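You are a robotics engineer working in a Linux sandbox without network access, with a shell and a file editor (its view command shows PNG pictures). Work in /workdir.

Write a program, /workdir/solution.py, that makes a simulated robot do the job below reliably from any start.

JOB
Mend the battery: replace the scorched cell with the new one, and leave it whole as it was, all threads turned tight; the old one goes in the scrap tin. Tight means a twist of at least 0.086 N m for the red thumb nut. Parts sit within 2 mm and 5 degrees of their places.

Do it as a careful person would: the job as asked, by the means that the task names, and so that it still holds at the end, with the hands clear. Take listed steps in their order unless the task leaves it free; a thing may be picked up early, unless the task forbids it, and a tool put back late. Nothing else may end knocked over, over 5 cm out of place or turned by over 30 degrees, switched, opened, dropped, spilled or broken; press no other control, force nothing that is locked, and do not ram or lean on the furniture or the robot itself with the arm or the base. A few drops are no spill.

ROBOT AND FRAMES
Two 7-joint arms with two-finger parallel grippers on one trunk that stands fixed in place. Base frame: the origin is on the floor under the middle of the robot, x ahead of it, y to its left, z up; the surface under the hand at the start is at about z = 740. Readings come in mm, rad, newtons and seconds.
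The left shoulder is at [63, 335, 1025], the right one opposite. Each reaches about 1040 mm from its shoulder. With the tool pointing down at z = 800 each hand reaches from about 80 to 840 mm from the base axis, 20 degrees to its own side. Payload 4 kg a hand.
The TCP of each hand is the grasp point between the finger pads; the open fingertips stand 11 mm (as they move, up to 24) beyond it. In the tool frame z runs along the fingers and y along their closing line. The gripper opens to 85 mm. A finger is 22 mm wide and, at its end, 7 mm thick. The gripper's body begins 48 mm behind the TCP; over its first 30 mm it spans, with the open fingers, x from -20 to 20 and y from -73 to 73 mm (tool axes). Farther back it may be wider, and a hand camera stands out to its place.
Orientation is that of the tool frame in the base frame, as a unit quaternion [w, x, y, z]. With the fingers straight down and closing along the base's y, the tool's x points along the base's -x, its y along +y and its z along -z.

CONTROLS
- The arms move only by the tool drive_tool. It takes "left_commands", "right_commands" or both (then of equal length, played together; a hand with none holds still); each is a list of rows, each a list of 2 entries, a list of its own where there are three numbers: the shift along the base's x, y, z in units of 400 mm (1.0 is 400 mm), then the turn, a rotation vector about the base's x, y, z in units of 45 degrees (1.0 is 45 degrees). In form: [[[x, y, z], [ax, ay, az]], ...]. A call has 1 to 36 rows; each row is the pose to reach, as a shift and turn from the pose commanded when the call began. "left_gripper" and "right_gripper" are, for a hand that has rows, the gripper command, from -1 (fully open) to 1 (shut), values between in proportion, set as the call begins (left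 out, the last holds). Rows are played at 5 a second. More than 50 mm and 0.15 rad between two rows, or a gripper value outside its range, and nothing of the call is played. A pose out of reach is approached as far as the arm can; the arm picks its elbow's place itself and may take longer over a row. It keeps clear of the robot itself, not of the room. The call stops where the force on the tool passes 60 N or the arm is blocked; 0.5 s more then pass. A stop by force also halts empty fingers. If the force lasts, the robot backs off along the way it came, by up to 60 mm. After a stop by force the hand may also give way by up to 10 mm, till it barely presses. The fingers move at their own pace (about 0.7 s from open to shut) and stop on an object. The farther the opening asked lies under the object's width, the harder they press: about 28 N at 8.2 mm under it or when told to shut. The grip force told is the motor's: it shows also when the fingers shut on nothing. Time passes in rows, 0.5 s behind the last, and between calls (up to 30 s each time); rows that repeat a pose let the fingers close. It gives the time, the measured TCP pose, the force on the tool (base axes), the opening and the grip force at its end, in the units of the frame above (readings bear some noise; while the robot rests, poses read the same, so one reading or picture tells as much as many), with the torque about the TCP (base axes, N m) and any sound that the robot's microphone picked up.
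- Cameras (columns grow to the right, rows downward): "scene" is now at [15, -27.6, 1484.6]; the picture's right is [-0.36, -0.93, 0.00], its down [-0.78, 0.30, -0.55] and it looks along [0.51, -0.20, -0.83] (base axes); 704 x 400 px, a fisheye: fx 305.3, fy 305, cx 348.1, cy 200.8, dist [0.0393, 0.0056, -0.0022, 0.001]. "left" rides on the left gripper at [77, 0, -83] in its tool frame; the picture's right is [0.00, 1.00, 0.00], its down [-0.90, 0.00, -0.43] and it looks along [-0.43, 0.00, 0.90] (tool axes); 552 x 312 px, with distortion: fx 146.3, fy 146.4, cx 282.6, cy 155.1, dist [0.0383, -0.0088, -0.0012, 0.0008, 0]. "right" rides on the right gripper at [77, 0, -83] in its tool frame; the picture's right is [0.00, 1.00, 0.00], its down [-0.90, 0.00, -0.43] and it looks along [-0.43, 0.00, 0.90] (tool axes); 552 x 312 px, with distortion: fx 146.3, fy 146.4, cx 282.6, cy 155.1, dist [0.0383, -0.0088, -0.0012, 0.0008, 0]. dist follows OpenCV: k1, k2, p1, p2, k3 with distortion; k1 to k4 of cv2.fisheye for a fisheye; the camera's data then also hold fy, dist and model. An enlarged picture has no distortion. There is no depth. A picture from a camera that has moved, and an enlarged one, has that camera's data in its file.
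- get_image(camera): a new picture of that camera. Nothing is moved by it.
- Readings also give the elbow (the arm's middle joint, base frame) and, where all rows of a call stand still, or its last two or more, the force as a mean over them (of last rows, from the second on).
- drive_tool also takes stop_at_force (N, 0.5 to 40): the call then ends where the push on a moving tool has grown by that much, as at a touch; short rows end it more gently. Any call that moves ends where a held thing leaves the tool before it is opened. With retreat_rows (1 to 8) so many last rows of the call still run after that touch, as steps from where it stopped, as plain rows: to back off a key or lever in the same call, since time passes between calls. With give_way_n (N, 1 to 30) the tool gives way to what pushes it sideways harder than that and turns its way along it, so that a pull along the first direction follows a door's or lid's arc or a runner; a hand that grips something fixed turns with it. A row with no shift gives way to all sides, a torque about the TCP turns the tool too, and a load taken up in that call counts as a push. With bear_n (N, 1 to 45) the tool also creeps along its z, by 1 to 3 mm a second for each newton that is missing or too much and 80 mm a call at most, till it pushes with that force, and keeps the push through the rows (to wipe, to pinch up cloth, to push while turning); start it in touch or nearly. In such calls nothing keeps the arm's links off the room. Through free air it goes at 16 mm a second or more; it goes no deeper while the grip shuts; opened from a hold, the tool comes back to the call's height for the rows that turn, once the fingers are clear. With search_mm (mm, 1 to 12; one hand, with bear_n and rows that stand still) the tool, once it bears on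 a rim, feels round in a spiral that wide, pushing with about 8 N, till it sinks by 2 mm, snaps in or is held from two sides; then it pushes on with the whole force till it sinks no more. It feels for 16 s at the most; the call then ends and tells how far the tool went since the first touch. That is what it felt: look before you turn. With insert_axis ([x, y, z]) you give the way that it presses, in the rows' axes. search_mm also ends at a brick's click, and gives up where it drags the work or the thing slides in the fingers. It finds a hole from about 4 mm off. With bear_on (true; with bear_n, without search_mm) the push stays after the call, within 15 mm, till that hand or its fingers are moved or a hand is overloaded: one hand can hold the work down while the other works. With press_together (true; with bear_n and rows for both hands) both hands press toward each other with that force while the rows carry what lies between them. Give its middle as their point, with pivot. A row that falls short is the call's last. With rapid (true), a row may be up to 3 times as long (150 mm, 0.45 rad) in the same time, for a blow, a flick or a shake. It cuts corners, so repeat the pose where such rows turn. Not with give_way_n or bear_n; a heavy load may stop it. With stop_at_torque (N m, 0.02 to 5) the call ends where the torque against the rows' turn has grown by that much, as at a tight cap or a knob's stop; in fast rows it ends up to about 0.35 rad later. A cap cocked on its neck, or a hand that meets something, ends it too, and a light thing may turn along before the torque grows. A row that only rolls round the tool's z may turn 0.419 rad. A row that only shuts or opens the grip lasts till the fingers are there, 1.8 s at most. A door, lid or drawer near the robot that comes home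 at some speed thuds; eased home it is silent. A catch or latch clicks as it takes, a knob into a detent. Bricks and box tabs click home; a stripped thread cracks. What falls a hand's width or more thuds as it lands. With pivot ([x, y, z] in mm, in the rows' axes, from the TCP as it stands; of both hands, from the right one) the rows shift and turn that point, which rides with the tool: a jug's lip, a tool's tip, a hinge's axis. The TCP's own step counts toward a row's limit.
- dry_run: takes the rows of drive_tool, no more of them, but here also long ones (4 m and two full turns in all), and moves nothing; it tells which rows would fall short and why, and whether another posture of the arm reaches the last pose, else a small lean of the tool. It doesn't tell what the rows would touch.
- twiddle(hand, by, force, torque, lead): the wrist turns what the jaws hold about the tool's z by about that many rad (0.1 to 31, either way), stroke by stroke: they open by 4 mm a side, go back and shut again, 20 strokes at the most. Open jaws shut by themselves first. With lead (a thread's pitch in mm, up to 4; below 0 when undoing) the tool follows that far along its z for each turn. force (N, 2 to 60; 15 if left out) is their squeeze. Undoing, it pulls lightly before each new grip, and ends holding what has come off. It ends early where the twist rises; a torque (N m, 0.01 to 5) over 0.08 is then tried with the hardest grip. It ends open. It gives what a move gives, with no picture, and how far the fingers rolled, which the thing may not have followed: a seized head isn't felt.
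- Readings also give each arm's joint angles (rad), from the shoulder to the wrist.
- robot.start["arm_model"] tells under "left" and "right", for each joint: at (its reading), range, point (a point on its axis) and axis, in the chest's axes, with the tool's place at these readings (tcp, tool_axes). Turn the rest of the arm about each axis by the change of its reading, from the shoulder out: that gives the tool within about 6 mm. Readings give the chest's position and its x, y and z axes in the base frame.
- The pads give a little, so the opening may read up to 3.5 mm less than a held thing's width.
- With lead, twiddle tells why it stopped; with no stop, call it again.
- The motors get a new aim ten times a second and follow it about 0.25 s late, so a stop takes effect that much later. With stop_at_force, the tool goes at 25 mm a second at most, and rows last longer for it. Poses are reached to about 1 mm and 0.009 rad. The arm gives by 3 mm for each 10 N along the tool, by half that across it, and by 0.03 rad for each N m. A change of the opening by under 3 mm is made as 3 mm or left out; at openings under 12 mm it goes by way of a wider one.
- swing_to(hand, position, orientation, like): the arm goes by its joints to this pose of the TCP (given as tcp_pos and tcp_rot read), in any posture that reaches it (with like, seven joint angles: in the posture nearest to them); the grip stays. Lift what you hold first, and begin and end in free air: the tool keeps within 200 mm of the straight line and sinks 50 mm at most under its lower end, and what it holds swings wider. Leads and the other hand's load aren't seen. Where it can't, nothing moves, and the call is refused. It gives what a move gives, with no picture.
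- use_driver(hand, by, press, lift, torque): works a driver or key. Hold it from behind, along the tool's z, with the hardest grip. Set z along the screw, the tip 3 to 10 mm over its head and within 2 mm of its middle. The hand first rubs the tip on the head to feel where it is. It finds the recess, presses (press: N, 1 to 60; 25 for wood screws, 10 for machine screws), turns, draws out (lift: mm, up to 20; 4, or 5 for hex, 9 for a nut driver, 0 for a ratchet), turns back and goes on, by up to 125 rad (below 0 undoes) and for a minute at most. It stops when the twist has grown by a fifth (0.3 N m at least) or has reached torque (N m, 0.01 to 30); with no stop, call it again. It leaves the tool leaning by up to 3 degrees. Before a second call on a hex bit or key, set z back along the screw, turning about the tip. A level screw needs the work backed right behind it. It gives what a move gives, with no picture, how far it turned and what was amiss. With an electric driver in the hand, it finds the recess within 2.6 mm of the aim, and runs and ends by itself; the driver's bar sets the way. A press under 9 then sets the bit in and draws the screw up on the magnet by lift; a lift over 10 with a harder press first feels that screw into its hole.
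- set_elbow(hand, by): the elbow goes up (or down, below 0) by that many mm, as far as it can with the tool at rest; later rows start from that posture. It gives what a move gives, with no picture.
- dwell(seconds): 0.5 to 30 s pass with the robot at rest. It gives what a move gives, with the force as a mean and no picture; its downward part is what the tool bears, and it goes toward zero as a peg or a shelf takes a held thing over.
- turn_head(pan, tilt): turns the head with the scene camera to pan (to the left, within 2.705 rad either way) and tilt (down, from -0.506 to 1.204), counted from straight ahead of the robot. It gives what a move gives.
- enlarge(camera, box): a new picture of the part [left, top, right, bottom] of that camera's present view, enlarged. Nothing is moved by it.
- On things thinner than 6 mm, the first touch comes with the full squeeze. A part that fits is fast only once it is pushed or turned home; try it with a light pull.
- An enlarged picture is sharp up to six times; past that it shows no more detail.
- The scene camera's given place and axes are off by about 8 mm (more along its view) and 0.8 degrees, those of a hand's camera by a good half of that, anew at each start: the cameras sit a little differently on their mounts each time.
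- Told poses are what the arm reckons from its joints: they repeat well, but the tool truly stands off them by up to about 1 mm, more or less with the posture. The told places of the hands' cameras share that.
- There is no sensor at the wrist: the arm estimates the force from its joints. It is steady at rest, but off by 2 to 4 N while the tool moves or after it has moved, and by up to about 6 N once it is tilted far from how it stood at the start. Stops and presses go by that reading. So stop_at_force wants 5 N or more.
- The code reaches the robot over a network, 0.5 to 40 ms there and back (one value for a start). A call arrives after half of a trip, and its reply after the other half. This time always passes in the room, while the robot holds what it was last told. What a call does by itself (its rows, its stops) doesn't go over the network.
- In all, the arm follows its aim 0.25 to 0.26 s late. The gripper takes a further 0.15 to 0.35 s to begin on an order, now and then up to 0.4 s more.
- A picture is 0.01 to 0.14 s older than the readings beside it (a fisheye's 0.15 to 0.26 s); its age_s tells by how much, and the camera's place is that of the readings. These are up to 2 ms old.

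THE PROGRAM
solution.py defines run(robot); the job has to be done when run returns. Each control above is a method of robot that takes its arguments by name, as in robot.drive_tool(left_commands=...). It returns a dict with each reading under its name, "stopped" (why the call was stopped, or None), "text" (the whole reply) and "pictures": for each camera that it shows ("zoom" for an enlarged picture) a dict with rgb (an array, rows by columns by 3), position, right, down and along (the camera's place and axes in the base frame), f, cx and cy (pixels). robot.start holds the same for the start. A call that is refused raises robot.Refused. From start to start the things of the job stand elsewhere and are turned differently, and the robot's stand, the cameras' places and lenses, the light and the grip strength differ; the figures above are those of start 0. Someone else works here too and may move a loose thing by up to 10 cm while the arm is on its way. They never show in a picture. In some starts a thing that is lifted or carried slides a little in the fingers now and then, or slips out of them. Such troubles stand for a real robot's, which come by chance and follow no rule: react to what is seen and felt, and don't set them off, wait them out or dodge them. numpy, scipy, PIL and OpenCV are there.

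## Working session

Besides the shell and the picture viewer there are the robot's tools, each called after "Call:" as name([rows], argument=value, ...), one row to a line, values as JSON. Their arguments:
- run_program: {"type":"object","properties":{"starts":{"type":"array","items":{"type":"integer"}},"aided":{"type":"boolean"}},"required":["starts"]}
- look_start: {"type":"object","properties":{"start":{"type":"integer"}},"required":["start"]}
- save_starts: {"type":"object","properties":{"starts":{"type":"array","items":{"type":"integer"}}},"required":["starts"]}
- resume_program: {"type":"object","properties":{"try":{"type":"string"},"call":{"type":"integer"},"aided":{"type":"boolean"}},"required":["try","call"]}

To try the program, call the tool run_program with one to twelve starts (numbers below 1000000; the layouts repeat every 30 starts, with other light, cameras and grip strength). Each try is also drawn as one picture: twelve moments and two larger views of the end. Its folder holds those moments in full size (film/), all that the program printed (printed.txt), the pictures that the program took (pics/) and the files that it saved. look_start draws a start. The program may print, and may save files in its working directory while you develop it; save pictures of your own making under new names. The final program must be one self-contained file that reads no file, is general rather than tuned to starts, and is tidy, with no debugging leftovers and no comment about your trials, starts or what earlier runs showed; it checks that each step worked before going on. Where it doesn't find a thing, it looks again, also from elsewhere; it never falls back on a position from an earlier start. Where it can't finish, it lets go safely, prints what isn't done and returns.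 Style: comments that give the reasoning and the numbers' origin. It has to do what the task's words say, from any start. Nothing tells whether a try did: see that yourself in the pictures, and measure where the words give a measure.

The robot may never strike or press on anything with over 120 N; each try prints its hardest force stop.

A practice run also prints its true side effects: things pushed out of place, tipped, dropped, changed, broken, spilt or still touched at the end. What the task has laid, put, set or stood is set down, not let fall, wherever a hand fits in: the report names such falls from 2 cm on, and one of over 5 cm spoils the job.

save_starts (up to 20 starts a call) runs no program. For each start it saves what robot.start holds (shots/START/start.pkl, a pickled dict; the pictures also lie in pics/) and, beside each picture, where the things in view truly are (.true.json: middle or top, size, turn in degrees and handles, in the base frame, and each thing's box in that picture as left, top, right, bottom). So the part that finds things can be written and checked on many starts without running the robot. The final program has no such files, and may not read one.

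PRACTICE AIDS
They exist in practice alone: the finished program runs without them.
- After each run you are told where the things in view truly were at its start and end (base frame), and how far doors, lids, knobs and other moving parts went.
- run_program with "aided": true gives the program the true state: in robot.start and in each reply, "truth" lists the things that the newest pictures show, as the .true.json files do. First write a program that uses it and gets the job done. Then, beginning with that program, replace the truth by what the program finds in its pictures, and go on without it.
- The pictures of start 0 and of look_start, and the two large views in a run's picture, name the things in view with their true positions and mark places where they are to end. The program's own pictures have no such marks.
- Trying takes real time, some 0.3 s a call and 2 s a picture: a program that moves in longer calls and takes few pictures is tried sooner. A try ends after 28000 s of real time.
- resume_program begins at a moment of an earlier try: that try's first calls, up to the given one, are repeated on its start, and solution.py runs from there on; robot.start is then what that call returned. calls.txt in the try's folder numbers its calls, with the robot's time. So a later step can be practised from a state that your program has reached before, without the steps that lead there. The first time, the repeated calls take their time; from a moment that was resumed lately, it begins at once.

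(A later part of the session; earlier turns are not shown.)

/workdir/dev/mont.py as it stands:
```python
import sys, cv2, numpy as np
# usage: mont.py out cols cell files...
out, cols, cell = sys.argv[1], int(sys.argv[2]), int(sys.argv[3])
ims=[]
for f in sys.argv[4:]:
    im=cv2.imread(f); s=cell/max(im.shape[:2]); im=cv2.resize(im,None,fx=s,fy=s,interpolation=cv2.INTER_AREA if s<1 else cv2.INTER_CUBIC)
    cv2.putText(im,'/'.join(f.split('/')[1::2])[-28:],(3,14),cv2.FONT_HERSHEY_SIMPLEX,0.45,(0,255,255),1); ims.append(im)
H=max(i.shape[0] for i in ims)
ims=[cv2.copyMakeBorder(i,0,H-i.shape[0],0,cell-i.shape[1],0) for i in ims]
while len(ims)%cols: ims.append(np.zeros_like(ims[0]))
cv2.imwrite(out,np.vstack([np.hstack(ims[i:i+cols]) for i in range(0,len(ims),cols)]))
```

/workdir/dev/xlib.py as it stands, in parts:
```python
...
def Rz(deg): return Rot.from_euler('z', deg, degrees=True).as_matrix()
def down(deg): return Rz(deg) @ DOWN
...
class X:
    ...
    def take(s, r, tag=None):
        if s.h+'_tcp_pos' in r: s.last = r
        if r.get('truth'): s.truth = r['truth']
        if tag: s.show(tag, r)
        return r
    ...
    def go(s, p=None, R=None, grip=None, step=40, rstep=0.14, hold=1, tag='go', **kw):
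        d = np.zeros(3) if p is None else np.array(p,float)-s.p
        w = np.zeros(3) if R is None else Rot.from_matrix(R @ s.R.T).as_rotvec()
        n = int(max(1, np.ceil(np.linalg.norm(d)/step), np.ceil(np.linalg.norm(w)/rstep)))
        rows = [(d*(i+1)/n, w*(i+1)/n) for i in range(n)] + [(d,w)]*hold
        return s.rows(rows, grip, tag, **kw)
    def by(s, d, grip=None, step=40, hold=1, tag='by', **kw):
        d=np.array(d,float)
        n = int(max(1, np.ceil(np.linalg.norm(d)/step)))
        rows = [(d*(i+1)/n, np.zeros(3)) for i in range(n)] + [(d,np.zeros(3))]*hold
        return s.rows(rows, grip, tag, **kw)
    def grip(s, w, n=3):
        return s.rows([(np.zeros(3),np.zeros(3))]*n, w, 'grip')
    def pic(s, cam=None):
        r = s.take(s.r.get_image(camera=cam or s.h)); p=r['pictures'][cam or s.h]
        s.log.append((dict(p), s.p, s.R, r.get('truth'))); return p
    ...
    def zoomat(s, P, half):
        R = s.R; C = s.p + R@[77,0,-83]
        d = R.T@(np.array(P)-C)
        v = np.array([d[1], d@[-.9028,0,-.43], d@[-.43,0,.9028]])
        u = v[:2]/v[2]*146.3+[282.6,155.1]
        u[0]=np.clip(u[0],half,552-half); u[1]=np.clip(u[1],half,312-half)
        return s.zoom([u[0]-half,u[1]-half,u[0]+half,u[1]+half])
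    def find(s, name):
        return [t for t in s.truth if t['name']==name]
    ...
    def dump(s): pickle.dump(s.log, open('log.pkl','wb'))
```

Call:
run_program(starts=[2], aided=true)

```text
start 2: the program ran to its end; ended at 217 s after 17 calls; force stops 0; side effects: pack case nut is still touched; picture: runs/005_start2/film.png
truly, at the start (base frame, mm): battery case middle [418.0, -406.0, 772.0], turned -102.0 degrees; battery case lid middle [418.0, -406.0, 797.0], turned -102.0 degrees; cell middle [573.0, -406.0, 759.0], turned -19.0 degrees; red thumb nut middle [431.0, -345.0, 793.0], turned -102.0 degrees; red thumb nut middle [405.0, -466.0, 793.0], turned -102.0 degrees; scrap tin top [411.0, -618.0, 754.0], turned -74.0 degrees; scrap tin middle [411.0, -618.0, 761.0], turned -74.0 degrees; green kit board middle [439.0, -479.0, 748.0], turned -91.0 degrees; label middle [475.0, -190.0, 816.0], turned -90.0 degrees; mailer right lid wing middle [550.0, -50.0, 741.0], turned to 0.0 degrees (shut 90.0, open 0.0); label feeder middle [536.0, -190.0, 777.0], turned -90.0 degrees; mailer right back ear middle [462.0, -60.0, 741.0], turned to 0.0 degrees (shut 90.0, open 0.0); mailer lid middle [549.0, 50.0, 741.0], turned to -0.0 degrees (shut 90.0, open 0.0); mailer back wall middle [463.0, 50.0, 741.0], turned to -0.0 degrees (shut 90.0, open 0.0); mailer tuck flap middle [632.0, 50.0, 741.0], turned to -0.0 degrees (shut 90.0, open 0.0); mailer leaflet middle [786.0, 50.0, 873.0], turned -90.0 degrees
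truly, at the end (base frame, mm): battery case middle [417.0, -403.0, 772.0], turned -100.0 degrees; battery case lid middle [417.0, -403.0, 797.0], turned -100.0 degrees; cell middle [575.0, -407.0, 759.0], turned -19.0 degrees; red thumb nut middle [428.0, -342.0, 804.0], turned 38.0 degrees; red thumb nut middle [407.0, -464.0, 793.0], turned -100.0 degrees; scrap tin top [411.0, -618.0, 754.0], turned -74.0 degrees; label middle [475.0, -190.0, 816.0], turned -90.0 degrees; green kit board middle [439.0, -479.0, 748.0], turned -91.0 degrees; microcontroller middle [375.0, -212.0, 748.0], turned -4.0 degrees; label feeder middle [536.0, -190.0, 777.0], turned -90.0 degrees; mailer right inner wall middle [375.0, -139.0, 741.0], turned to 0.0 degrees (shut 90.0, open 0.0); mailer right wall top middle [375.0, -105.0, 741.0], turned to 0.0 degrees (shut 90.0, open 0.0); scrap tin middle [411.0, -618.0, 761.0], turned -74.0 degrees; mailer right outer wall middle [375.0, -70.0, 741.0], turned to -0.0 degrees (shut 90.0, open 0.0); mailer right back ear middle [462.0, -60.0, 741.0], turned to 0.0 degrees (shut 90.0, open 0.0); mailer right lid wing middle [550.0, -50.0, 741.0], turned to 0.0 degrees (shut 90.0, open 0.0)
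truly, parts that move: mailer right lid wing turns from 90 (shut) to 0 (open) degrees: 0 at the start, 0 to 0 on the way, 0 at the end; mailer right back ear turns from 90 (shut) to 0 (open) degrees: 0 at the start, 0 to 0 on the way, 0 at the end; mailer lid turns from 90 (shut) to 0 (open) degrees: -0 at the start, -0 to -0 on the way, -0 at the end; mailer back wall turns from 90 (shut) to 0 (open) degrees: -0 at the start, -0 to -0 on the way, -0 at the end; mailer tuck flap turns from 90 (shut) to 0 (open) degrees: -0 at the start, -0 to -0 on the way, -0 at the end; mailer right inner wall turns from 90 (shut) to 0 (open) degrees: 0 at the start, 0 to 0 on the way, 0 at the end; mailer right wall top turns from 90 (shut) to 0 (open) degrees: 0 at the start, 0 to 0 on the way, 0 at the end; mailer right outer wall turns from 90 (shut) to 0 (open) degrees: -0 at the start, -0 to -0 on the way, -0 at the end
[575.0, -407.0, 759.0], 'size': [18.0, 65.0, 18.0], 'yaw': -19.0, 'tilt': 11, 'foot_top_z': [748.0, 770.0]}
    {'name': 'red thumb nut', 'centre': [428.0, -343.0, 798.0], 'size': [22.0, 22.0, 12.0], 'yaw': 38.0, 'tilt': 0, 'foot_top_z': [792.0, 804.0]}
    {'name': 'red thumb nut', 'centre': [406.0, -465.0, 793.0], 'size': [22.0, 22.0, 12.0], 'yaw': -100.0, 'tilt': 0, 'foot_top_z': [787.0, 799.0]}
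    {'name': 'scrap tin', 'top': [411.0, -618.0, 754.0], 'size': [94.0, 54.0], 'yaw': -74.0}
    {'name': 'green kit board', 'centre': [439.0, -479.0, 748.0], 'size': [360.0, 300.0, 16.0], 'yaw': -91.0, 'tilt': 0, 'foot_top_z': [740.0, 756.0]}
    {'name': 'microcontroller', 'centre': [375.0, -212.0, 748.0], 'size': [62.0, 30.0, 16.0], 'yaw': -4.0, 'tilt': 0, 'foot_top_z': [740.0, 756.0]}
    {'name': 'scrap tin', 'centre': [411.0, -618.0, 761.0], 'size': [100.0, 60.0, 22.0], 'yaw': -74.0, 'tilt': 0, 'foot_top_z': [750.0, 772.0]}
[tw] t=217.4 p=[428.6, -341.3, 823.0] yaw=37.6 z=[  0.62  -0.03 -57.3 ] F=[-0.6, 0.8, 0.9] T=[-0.01, -0.12, 0.0] w=22.0 gf=27.6 j7=2.908 stop=it has come off its thread and is still held ['fingers rolled: -6.283', 'strokes: 3', 'stopped: it has come off its thread and is still held'] pics=[]
    {'name': 'battery case', 'centre': [417.0, -403.0, 772.0], 'size': [150.0, 84.0, 44.0], 'yaw': -100.0, 'tilt': 0, 'foot_top_z': [750.0, 794.0]}
    {'name': 'battery case lid', 'centre': [417.0, -403.0, 797.0], 'size': [150.0, 84.0, 28.0], 'yaw': -100.0, 'tilt': 0, 'foot_top_z': [783.0, 811.0]}
    {'name': 'cell', 'centre': [575.0, -407.0, 759.0], 'size': [18.0, 65.0, 18.0], 'yaw': -19.0, 'tilt': 11, 'foot_top_z': [748.0, 770.0]}
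    {'name': 'red thumb nut', 'centre': [428.0, -342.0, 804.0], 'size': [22.0, 22.0, 12.0], 'yaw': 38.0, 'tilt': 1, 'foot_top_z': [797.0, 810.0]}
    {'name': 'red thumb nut', 'centre': [407.0, -464.0, 793.0], 'size': [22.0, 22.0, 12.0], 'yaw': -100.0, 'tilt': 0, 'foot_top_z': [787.0, 799.0]}
    {'name': 'scrap tin', 'top': [411.0, -618.0, 754.0], 'size': [94.0, 54.0], 'yaw': -74.0}
    {'name': 'green kit board', 'centre': [439.0, -479.0, 748.0], 'size': [360.0, 300.0, 16.0], 'yaw': -91.0, 'tilt': 0, 'foot_top_z': [740.0, 756.0]}
    {'name': 'microcontroller', 'centre': [375.0, -212.0, 748.0], 'size': [62.0, 30.0, 16.0], 'yaw': -4.0, 'tilt': 0, 'foot_top_z': [740.0, 756.0]}
    {'name': 'scrap tin', 'centre': [411.0, -618.0, 761.0], 'size': [100.0, 60.0, 22.0], 'yaw': -74.0, 'tilt': 0, 'foot_top_z': [750.0, 772.0]}
```

```bash
cd /workdir; grep -E "^\[|nut|'battery case'|'cell" runs/005_start2/printed.txt; python3 dev/mont.py v/a.png 3 600 $(ls runs/005_start2/pics/*zoom.png)
```

```text
[ 430.89 -345.35  793.  ]
[go] t=2.8 p=[430.3, -345.1, 849.8] yaw=77.9 z=[  0.    0.  -57.3] F=[0.1, 0.2, 2.9] T=[-0.21, -0.15, 0.12] w=22.4 gf=0.0 j7=-1.651 stop=None ["right joints allow a turn about the tool's z of: [2.443, -5.934]"] pics=[]
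[go] t=3.6 p=[426.5, -369.2, 825.1] yaw=77.9 z=[  0.    0.  -57.3] F=[0.4, -1.8, 1.2] T=[0.26, -0.03, 0.01] w=22.4 gf=0.1 j7=-1.569 stop=None ["right joints allow a turn about the tool's z of: [2.618, -5.934]"] pics=[]
[by] t=6.1 p=[426.4, -369.1, 811.3] yaw=77.9 z=[  0.    0.  -57.3] F=[-1.0, -1.5, 1.2] T=[0.09, -0.03, 0.02] w=22.4 gf=0.0 j7=-1.562 stop=stopped in row 10 (right hand): the force on the tool changed by as much as was asked; the commanded pose now lies on the row's line, as far along as the tool got ["right joints allow a turn about the tool's z of: [2.618, -5.934]", "stopped in row 10 (right hand): the force on the tool changed by as much as was asked; the commanded pose now lies on the row's line, as far along as the tool got"] pics=[]
[dwell] t=7.1 p=[426.6, -369.1, 811.3] yaw=77.9 z=[  0.    0.  -57.3] F=[-0.8, -1.4, 0.9] T=[0.08, -0.03, 0.02] w=22.4 gf=0.0 j7=-1.562 stop=None [] pics=[]
[by] t=8.0 p=[426.4, -369.2, 831.7] yaw=77.8 z=[  0.    0.  -57.3] F=[0.9, -1.5, -0.4] T=[0.11, 0.19, 0.0] w=22.4 gf=0.1 j7=-1.569 stop=None ["right joints allow a turn about the tool's z of: [2.618, -5.934]"] pics=[]
[go] t=9.4 p=[430.7, -345.3, 839.7] yaw=78.3 z=[  0.    0.  -57.3] F=[0.3, -0.2, 2.1] T=[0.06, -0.06, -0.1] w=36.4 gf=0.0 j7=-1.63 stop=None ["right joints allow a turn about the tool's z of: [2.443, -5.934]"] pics=[]
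[go] t=10.3 p=[430.8, -345.6, 812.8] yaw=77.8 z=[  0.07  -0.09 -57.3 ] F=[-0.6, -0.6, 0.3] T=[0.0, -0.01, -0.05] w=36.4 gf=0.0 j7=-1.62 stop=None ["right joints allow a turn about the tool's z of: [2.443, -5.934]"] pics=[]
[tw] t=37.8 p=[430.9, -345.1, 813.3] yaw=-102.1 z=[ -0.07   0.09 -57.3 ] F=[-0.4, -2.0, 2.0] T=[0.29, -0.02, -0.06] w=32.8 gf=0.0 j7=0.817 stop=None ['fingers rolled: -6.283', 'strokes: 3'] pics=[]
    {'name': 'battery case', 'centre': [418.0, -406.0, 772.0], 'size': [150.0, 84.0, 44.0], 'yaw': -102.0, 'tilt': 0, 'foot_top_z': [750.0, 794.0]}
    {'name': 'cell', 'centre': [575.0, -407.0, 759.0], 'size': [18.0, 65.0, 18.0], 'yaw': -19.0, 'tilt': 11, 'foot_top_z': [748.0, 770.0]}
    {'name': 'red thumb nut', 'centre': [431.0, -345.0, 794.0], 'size': [22.0, 22.0, 12.0], 'yaw': -102.0, 'tilt': 0, 'foot_top_z': [788.0, 800.0]}
    {'name': 'red thumb nut', 'centre': [405.0, -466.0, 793.0], 'size': [22.0, 22.0, 12.0], 'yaw': -102.0, 'tilt': 0, 'foot_top_z': [787.0, 799.0]}
[tw] t=112.7 p=[429.9, -344.5, 814.5] yaw=37.6 z=[  0.15  -0.8  -57.29] F=[-0.4, 1.0, 0.5] T=[-0.15, 0.05, 0.03] w=34.0 gf=0.0 j7=2.869 stop=None ['fingers rolled: -15.01', 'strokes: 6'] pics=[]
    {'name': 'battery case', 'centre': [418.0, -404.0, 772.0], 'size': [150.0, 84.0, 44.0], 'yaw': -101.0, 'tilt': 0, 'foot_top_z': [750.0, 794.0]}
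    {'name': 'cell', 'centre': [575.0, -407.0, 759.0], 'size': [18.0, 65.0, 18.0], 'yaw': -19.0, 'tilt': 11, 'foot_top_z': [748.0, 770.0]}
    {'name': 'red thumb nut', 'centre': [430.0, -344.0, 796.0], 'size': [22.0, 22.0, 12.0], 'yaw': 38.0, 'tilt': 0, 'foot_top_z': [790.0, 802.0]}
    {'name': 'red thumb nut', 'centre': [406.0, -465.0, 793.0], 'size': [22.0, 22.0, 12.0], 'yaw': -101.0, 'tilt': 0, 'foot_top_z': [787.0, 799.0]}
[tw] t=182.7 p=[427.9, -343.8, 815.8] yaw=37.4 z=[  0.69  -0.61 -57.29] F=[-0.6, -0.4, 0.4] T=[-0.03, -0.09, 0.1] w=33.6 gf=0.1 j7=2.883 stop=None ['fingers rolled: -12.566', 'strokes: 5'] pics=[]
    {'name': 'battery case', 'centre': [417.0, -404.0, 772.0], 'size': [150.0, 84.0, 44.0], 'yaw': -100.0, 'tilt': 0, 'foot_top_z': [750.0, 794.0]}
    {'name': 'cell', 'centre': [575.0, -407.0, 759.0], 'size': [18.0, 65.0, 18.0], 'yaw': -19.0, 'tilt': 11, 'foot_top_z': [748.0, 770.0]}
    {'name': 'red thumb nut', 'centre': [428.0, -343.0, 798.0], 'size': [22.0, 22.0, 12.0], 'yaw': 38.0, 'tilt': 0, 'foot_top_z': [792.0, 804.0]}
    {'name': 'red thumb nut', 'centre': [406.0, -465.0, 793.0], 'size': [22.0, 22.0, 12.0], 'yaw': -100.0, 'tilt': 0, 'foot_top_z': [787.0, 799.0]}
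[tw] t=217.4 p=[428.6, -341.3, 823.0] yaw=37.6 z=[  0.62  -0.03 -57.3 ] F=[-0.6, 0.8, 0.9] T=[-0.01, -0.12, 0.0] w=22.0 gf=27.6 j7=2.908 stop=it has come off its thread and is still held ['fingers rolled: -6.283', 'strokes: 3', 'stopped: it has come off its thread and is still held'] pics=[]
    {'name': 'battery case', 'centre': [417.0, -403.0, 772.0], 'size': [150.0, 84.0, 44.0], 'yaw': -100.0, 'tilt': 0, 'foot_top_z': [750.0, 794.0]}
    {'name': 'cell', 'centre': [575.0, -407.0, 759.0], 'size': [18.0, 65.0, 18.0], 'yaw': -19.0, 'tilt': 11, 'foot_top_z': [748.0, 770.0]}
    {'name': 'red thumb nut', 'centre': [428.0, -342.0, 804.0], 'size': [22.0, 22.0, 12.0], 'yaw': 38.0, 'tilt': 1, 'foot_top_z': [797.0, 810.0]}
    {'name': 'red thumb nut', 'centre': [407.0, -464.0, 793.0], 'size': [22.0, 22.0, 12.0], 'yaw': -100.0, 'tilt': 0, 'foot_top_z': [787.0, 799.0]}
```

View /workdir/v/a.png

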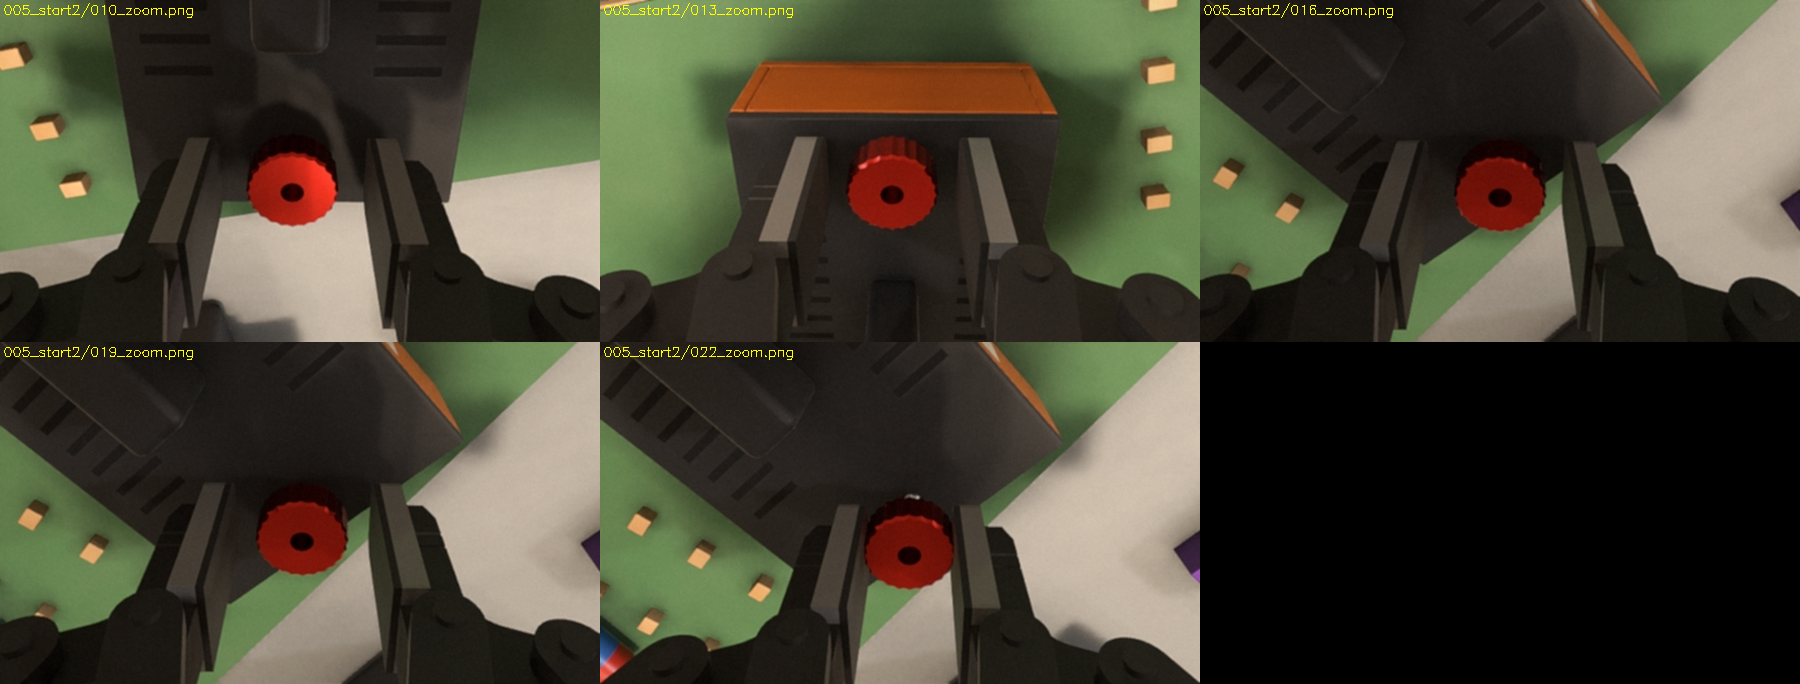

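```bash
cd /workdir; cat > dev/m.py <<'EOF'
def roll(x, deg, dz=0, grip=None, step=0.4, hold=1, **kw):
    a=np.radians(deg); n=int(np.ceil(abs(a)/step))
    rows=[(np.array([0,0,dz])*(i+1)/n, np.array([0,0,a])*(i+1)/n) for i in range(n)]
    return x.rows(rows+[rows[-1]]*hold, grip, 'roll', **kw)
def short(x):
    for t in x.truth:
        if t['name'] in ('battery case','red thumb nut'): print('    ',t['name'],t['centre'],t['yaw'],t['tilt'])
def run(robot):
    x = X(robot)
    x.by([0,0,20])
    x.pic(); x.zoomat(x.p-[0,0,15],50)
    x.go([330,-350,830],)
    roll(x, 180)
    x.go([330,-350,785], down(-142))
    x.by([0,0,-15], step=2, stop_at_force=6)
    x.grip(36)
    x.by([0,0,70])
    x.pic()
    case = x.find('battery case')[0]
    c = np.array(case['centre']); yaw = case['yaw']
    n = c + Rz(yaw)@[62,0,21]
    x.go([n[0],n[1],850], down(-142))
    roll(x, 142-10)
    x.go([n[0],n[1],812.5], down(-10))
    x.zoomat(n,50); short(x)
    for i in range(9):
        x.grip(0,4)
        roll(x, 330, dz=0.92)
        x.take(robot.dwell(seconds=0.5),'dwell')
        x.by([0,0,1.5]); 
        x.zoomat(n,50); short(x)
        x.by([0,0,-1.5]); 
        x.grip(30,3)
        roll(x, -330)
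    x.dump()
EOF
cat dev/xlib.py dev/m.py > solution.py
```

```text
(no output)
```

Call:
resume_program(try="005_start2", call=17, aided=true)

```text
start 2: the program ran to its end; ended at 376 s after 86 calls; force stops 0; side effects: none; picture: runs/006_start2/film.png
truly, at the start (base frame, mm): battery case middle [418.0, -406.0, 772.0], turned -102.0 degrees; battery case lid middle [418.0, -406.0, 797.0], turned -102.0 degrees; cell middle [573.0, -406.0, 759.0], turned -19.0 degrees; red thumb nut middle [431.0, -345.0, 793.0], turned -102.0 degrees; red thumb nut middle [405.0, -466.0, 793.0], turned -102.0 degrees; scrap tin top [411.0, -618.0, 754.0], turned -74.0 degrees; scrap tin middle [411.0, -618.0, 761.0], turned -74.0 degrees; green kit board middle [439.0, -479.0, 748.0], turned -91.0 degrees; label middle [475.0, -190.0, 816.0], turned -90.0 degrees; mailer right lid wing middle [550.0, -50.0, 741.0], turned to 0.0 degrees (shut 90.0, open 0.0); label feeder middle [536.0, -190.0, 777.0], turned -90.0 degrees; mailer right back ear middle [462.0, -60.0, 741.0], turned to 0.0 degrees (shut 90.0, open 0.0); mailer lid middle [549.0, 50.0, 741.0], turned to -0.0 degrees (shut 90.0, open 0.0); mailer back wall middle [463.0, 50.0, 741.0], turned to -0.0 degrees (shut 90.0, open 0.0); mailer tuck flap middle [632.0, 50.0, 741.0], turned to -0.0 degrees (shut 90.0, open 0.0); mailer leaflet middle [786.0, 50.0, 873.0], turned -90.0 degrees
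truly, at the end (base frame, mm): battery case middle [417.0, -403.0, 772.0], turned -100.0 degrees; battery case lid middle [417.0, -403.0, 797.0], turned -100.0 degrees; cell middle [575.0, -407.0, 759.0], turned -19.0 degrees; red thumb nut middle [329.0, -351.0, 756.0], turned 91.0 degrees; red thumb nut middle [407.0, -464.0, 793.0], turned -100.0 degrees; scrap tin top [411.0, -618.0, 754.0], turned -74.0 degrees; green kit board middle [439.0, -479.0, 748.0], turned -91.0 degrees; microcontroller middle [375.0, -212.0, 748.0], turned -4.0 degrees; label middle [475.0, -190.0, 816.0], turned -90.0 degrees; scrap tin middle [411.0, -618.0, 761.0], turned -74.0 degrees; label feeder middle [536.0, -190.0, 777.0], turned -90.0 degrees; mailer right inner wall middle [375.0, -139.0, 741.0], turned to 0.0 degrees (shut 90.0, open 0.0); mailer right wall top middle [375.0, -105.0, 741.0], turned to 0.0 degrees (shut 90.0, open 0.0); mailer right lid wing middle [550.0, -50.0, 741.0], turned to 0.0 degrees (shut 90.0, open 0.0); mailer right back ear middle [462.0, -60.0, 741.0], turned to 0.0 degrees (shut 90.0, open 0.0); mailer lid middle [549.0, 50.0, 741.0], turned to -0.0 degrees (shut 90.0, open 0.0)
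truly, parts that move: mailer right lid wing turns from 90 (shut) to 0 (open) degrees: 0 at the start, 0 to 0 on the way, 0 at the end; mailer right back ear turns from 90 (shut) to 0 (open) degrees: 0 at the start, 0 to 0 on the way, 0 at the end; mailer lid turns from 90 (shut) to 0 (open) degrees: -0 at the start, -0 to -0 on the way, -0 at the end; mailer back wall turns from 90 (shut) to 0 (open) degrees: -0 at the start, -0 to -0 on the way, -0 at the end; mailer tuck flap turns from 90 (shut) to 0 (open) degrees: -0 at the start, -0 to -0 on the way, -0 at the end; mailer right inner wall turns from 90 (shut) to 0 (open) degrees: 0 at the start, 0 to 0 on the way, 0 at the end; mailer right wall top turns from 90 (shut) to 0 (open) degrees: 0 at the start, 0 to 0 on the way, 0 at the end; mailer right outer wall turns from 90 (shut) to 0 (open) degrees: -0 at the start, -0 to -0 on the way, -0 at the end
f base, trunk or arm so far: 66 N', 'stops so far: 1'] pics=[]
[roll] t=359.9 p=[376.0, -392.2, 846.3] yaw=102.7 z=[  0.02  -0.16 -57.3 ] F=[0.3, -0.7, 0.8] T=[0.1, 0.0, 0.02] w=30.0 gf=0.1 j7=-0.499 stop=None ["right joints allow a turn about the tool's z of: [3.316, -5.585]", 'hardest press of base, trunk or arm so far: 66 N', 'stops so far: 1'] pics=[]
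[grip] t=361.6 p=[376.0, -392.1, 846.0] yaw=102.7 z=[  0.09  -0.07 -57.3 ] F=[1.0, -1.0, 1.2] T=[0.08, 0.1, 0.0] w=0.0 gf=22.5 j7=-0.499 stop=None ["right joints allow a turn about the tool's z of: [3.316, -5.585]", 'hardest press of base, trunk or arm so far: 66 N', 'stops so far: 1'] pics=[]
[roll] t=366.7 p=[375.5, -392.5, 846.9] yaw=72.9 z=[  0.25   0.04 -57.3 ] F=[-0.6, -0.8, 2.9] T=[0.16, -0.14, 0.11] w=0.0 gf=22.5 j7=3.061 stop=None ["right joints allow a turn about the tool's z of: [6.283, 0.0]", 'hardest press of base, trunk or arm so far: 66 N', 'stops so far: 1'] pics=[]
[dwell] t=367.7 p=[375.6, -392.4, 847.3] yaw=72.8 z=[  0.14  -0.18 -57.3 ] F=[-0.2, -1.2, 2.1] T=[0.24, -0.02, 0.1] w=0.0 gf=22.4 j7=3.06 stop=None ['hardest press of base, trunk or arm so far: 66 N', 'stops so far: 1'] pics=[]
[by] t=368.6 p=[375.9, -392.3, 848.2] yaw=72.8 z=[  0.14  -0.18 -57.3 ] F=[0.2, 0.3, 1.2] T=[-0.08, -0.01, 0.03] w=0.0 gf=23.4 j7=3.06 stop=None ["right joints allow a turn about the tool's z of: [6.283, 0.0]", 'hardest press of base, trunk or arm so far: 66 N', 'stops so far: 1'] pics=[]
     battery case [417.0, -403.0, 772.0] -100.0 0
     red thumb nut [329.0, -351.0, 756.0] 91.0 0
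     red thumb nut [407.0, -464.0, 793.0] -100.0 0
[by] t=369.5 p=[375.7, -392.3, 847.0] yaw=72.8 z=[  0.14  -0.18 -57.3 ] F=[-0.9, -1.0, 0.9] T=[0.29, -0.14, -0.08] w=0.0 gf=22.6 j7=3.06 stop=None ["right joints allow a turn about the tool's z of: [6.283, 0.0]", 'hardest press of base, trunk or arm so far: 66 N', 'stops so far: 1'] pics=[]
[grip] t=371.2 p=[375.7, -392.3, 847.1] yaw=72.8 z=[  0.14  -0.18 -57.3 ] F=[-0.9, -1.0, 0.9] T=[0.29, -0.14, -0.07] w=30.0 gf=0.0 j7=3.06 stop=None ["right joints allow a turn about the tool's z of: [6.283, 0.0]", 'hardest press of base, trunk or arm so far: 66 N', 'stops so far: 1'] pics=[]
[roll] t=376.2 p=[376.0, -392.0, 846.8] yaw=102.8 z=[  0.18  -0.14 -57.3 ] F=[-2.2, 0.5, 1.6] T=[-0.07, -0.31, 0.01] w=30.0 gf=0.1 j7=-0.483 stop=None ["right joints allow a turn about the tool's z of: [3.316, -5.585]", 'hardest press of base, trunk or arm so far: 66 N', 'stops so far: 1'] pics=[]
```

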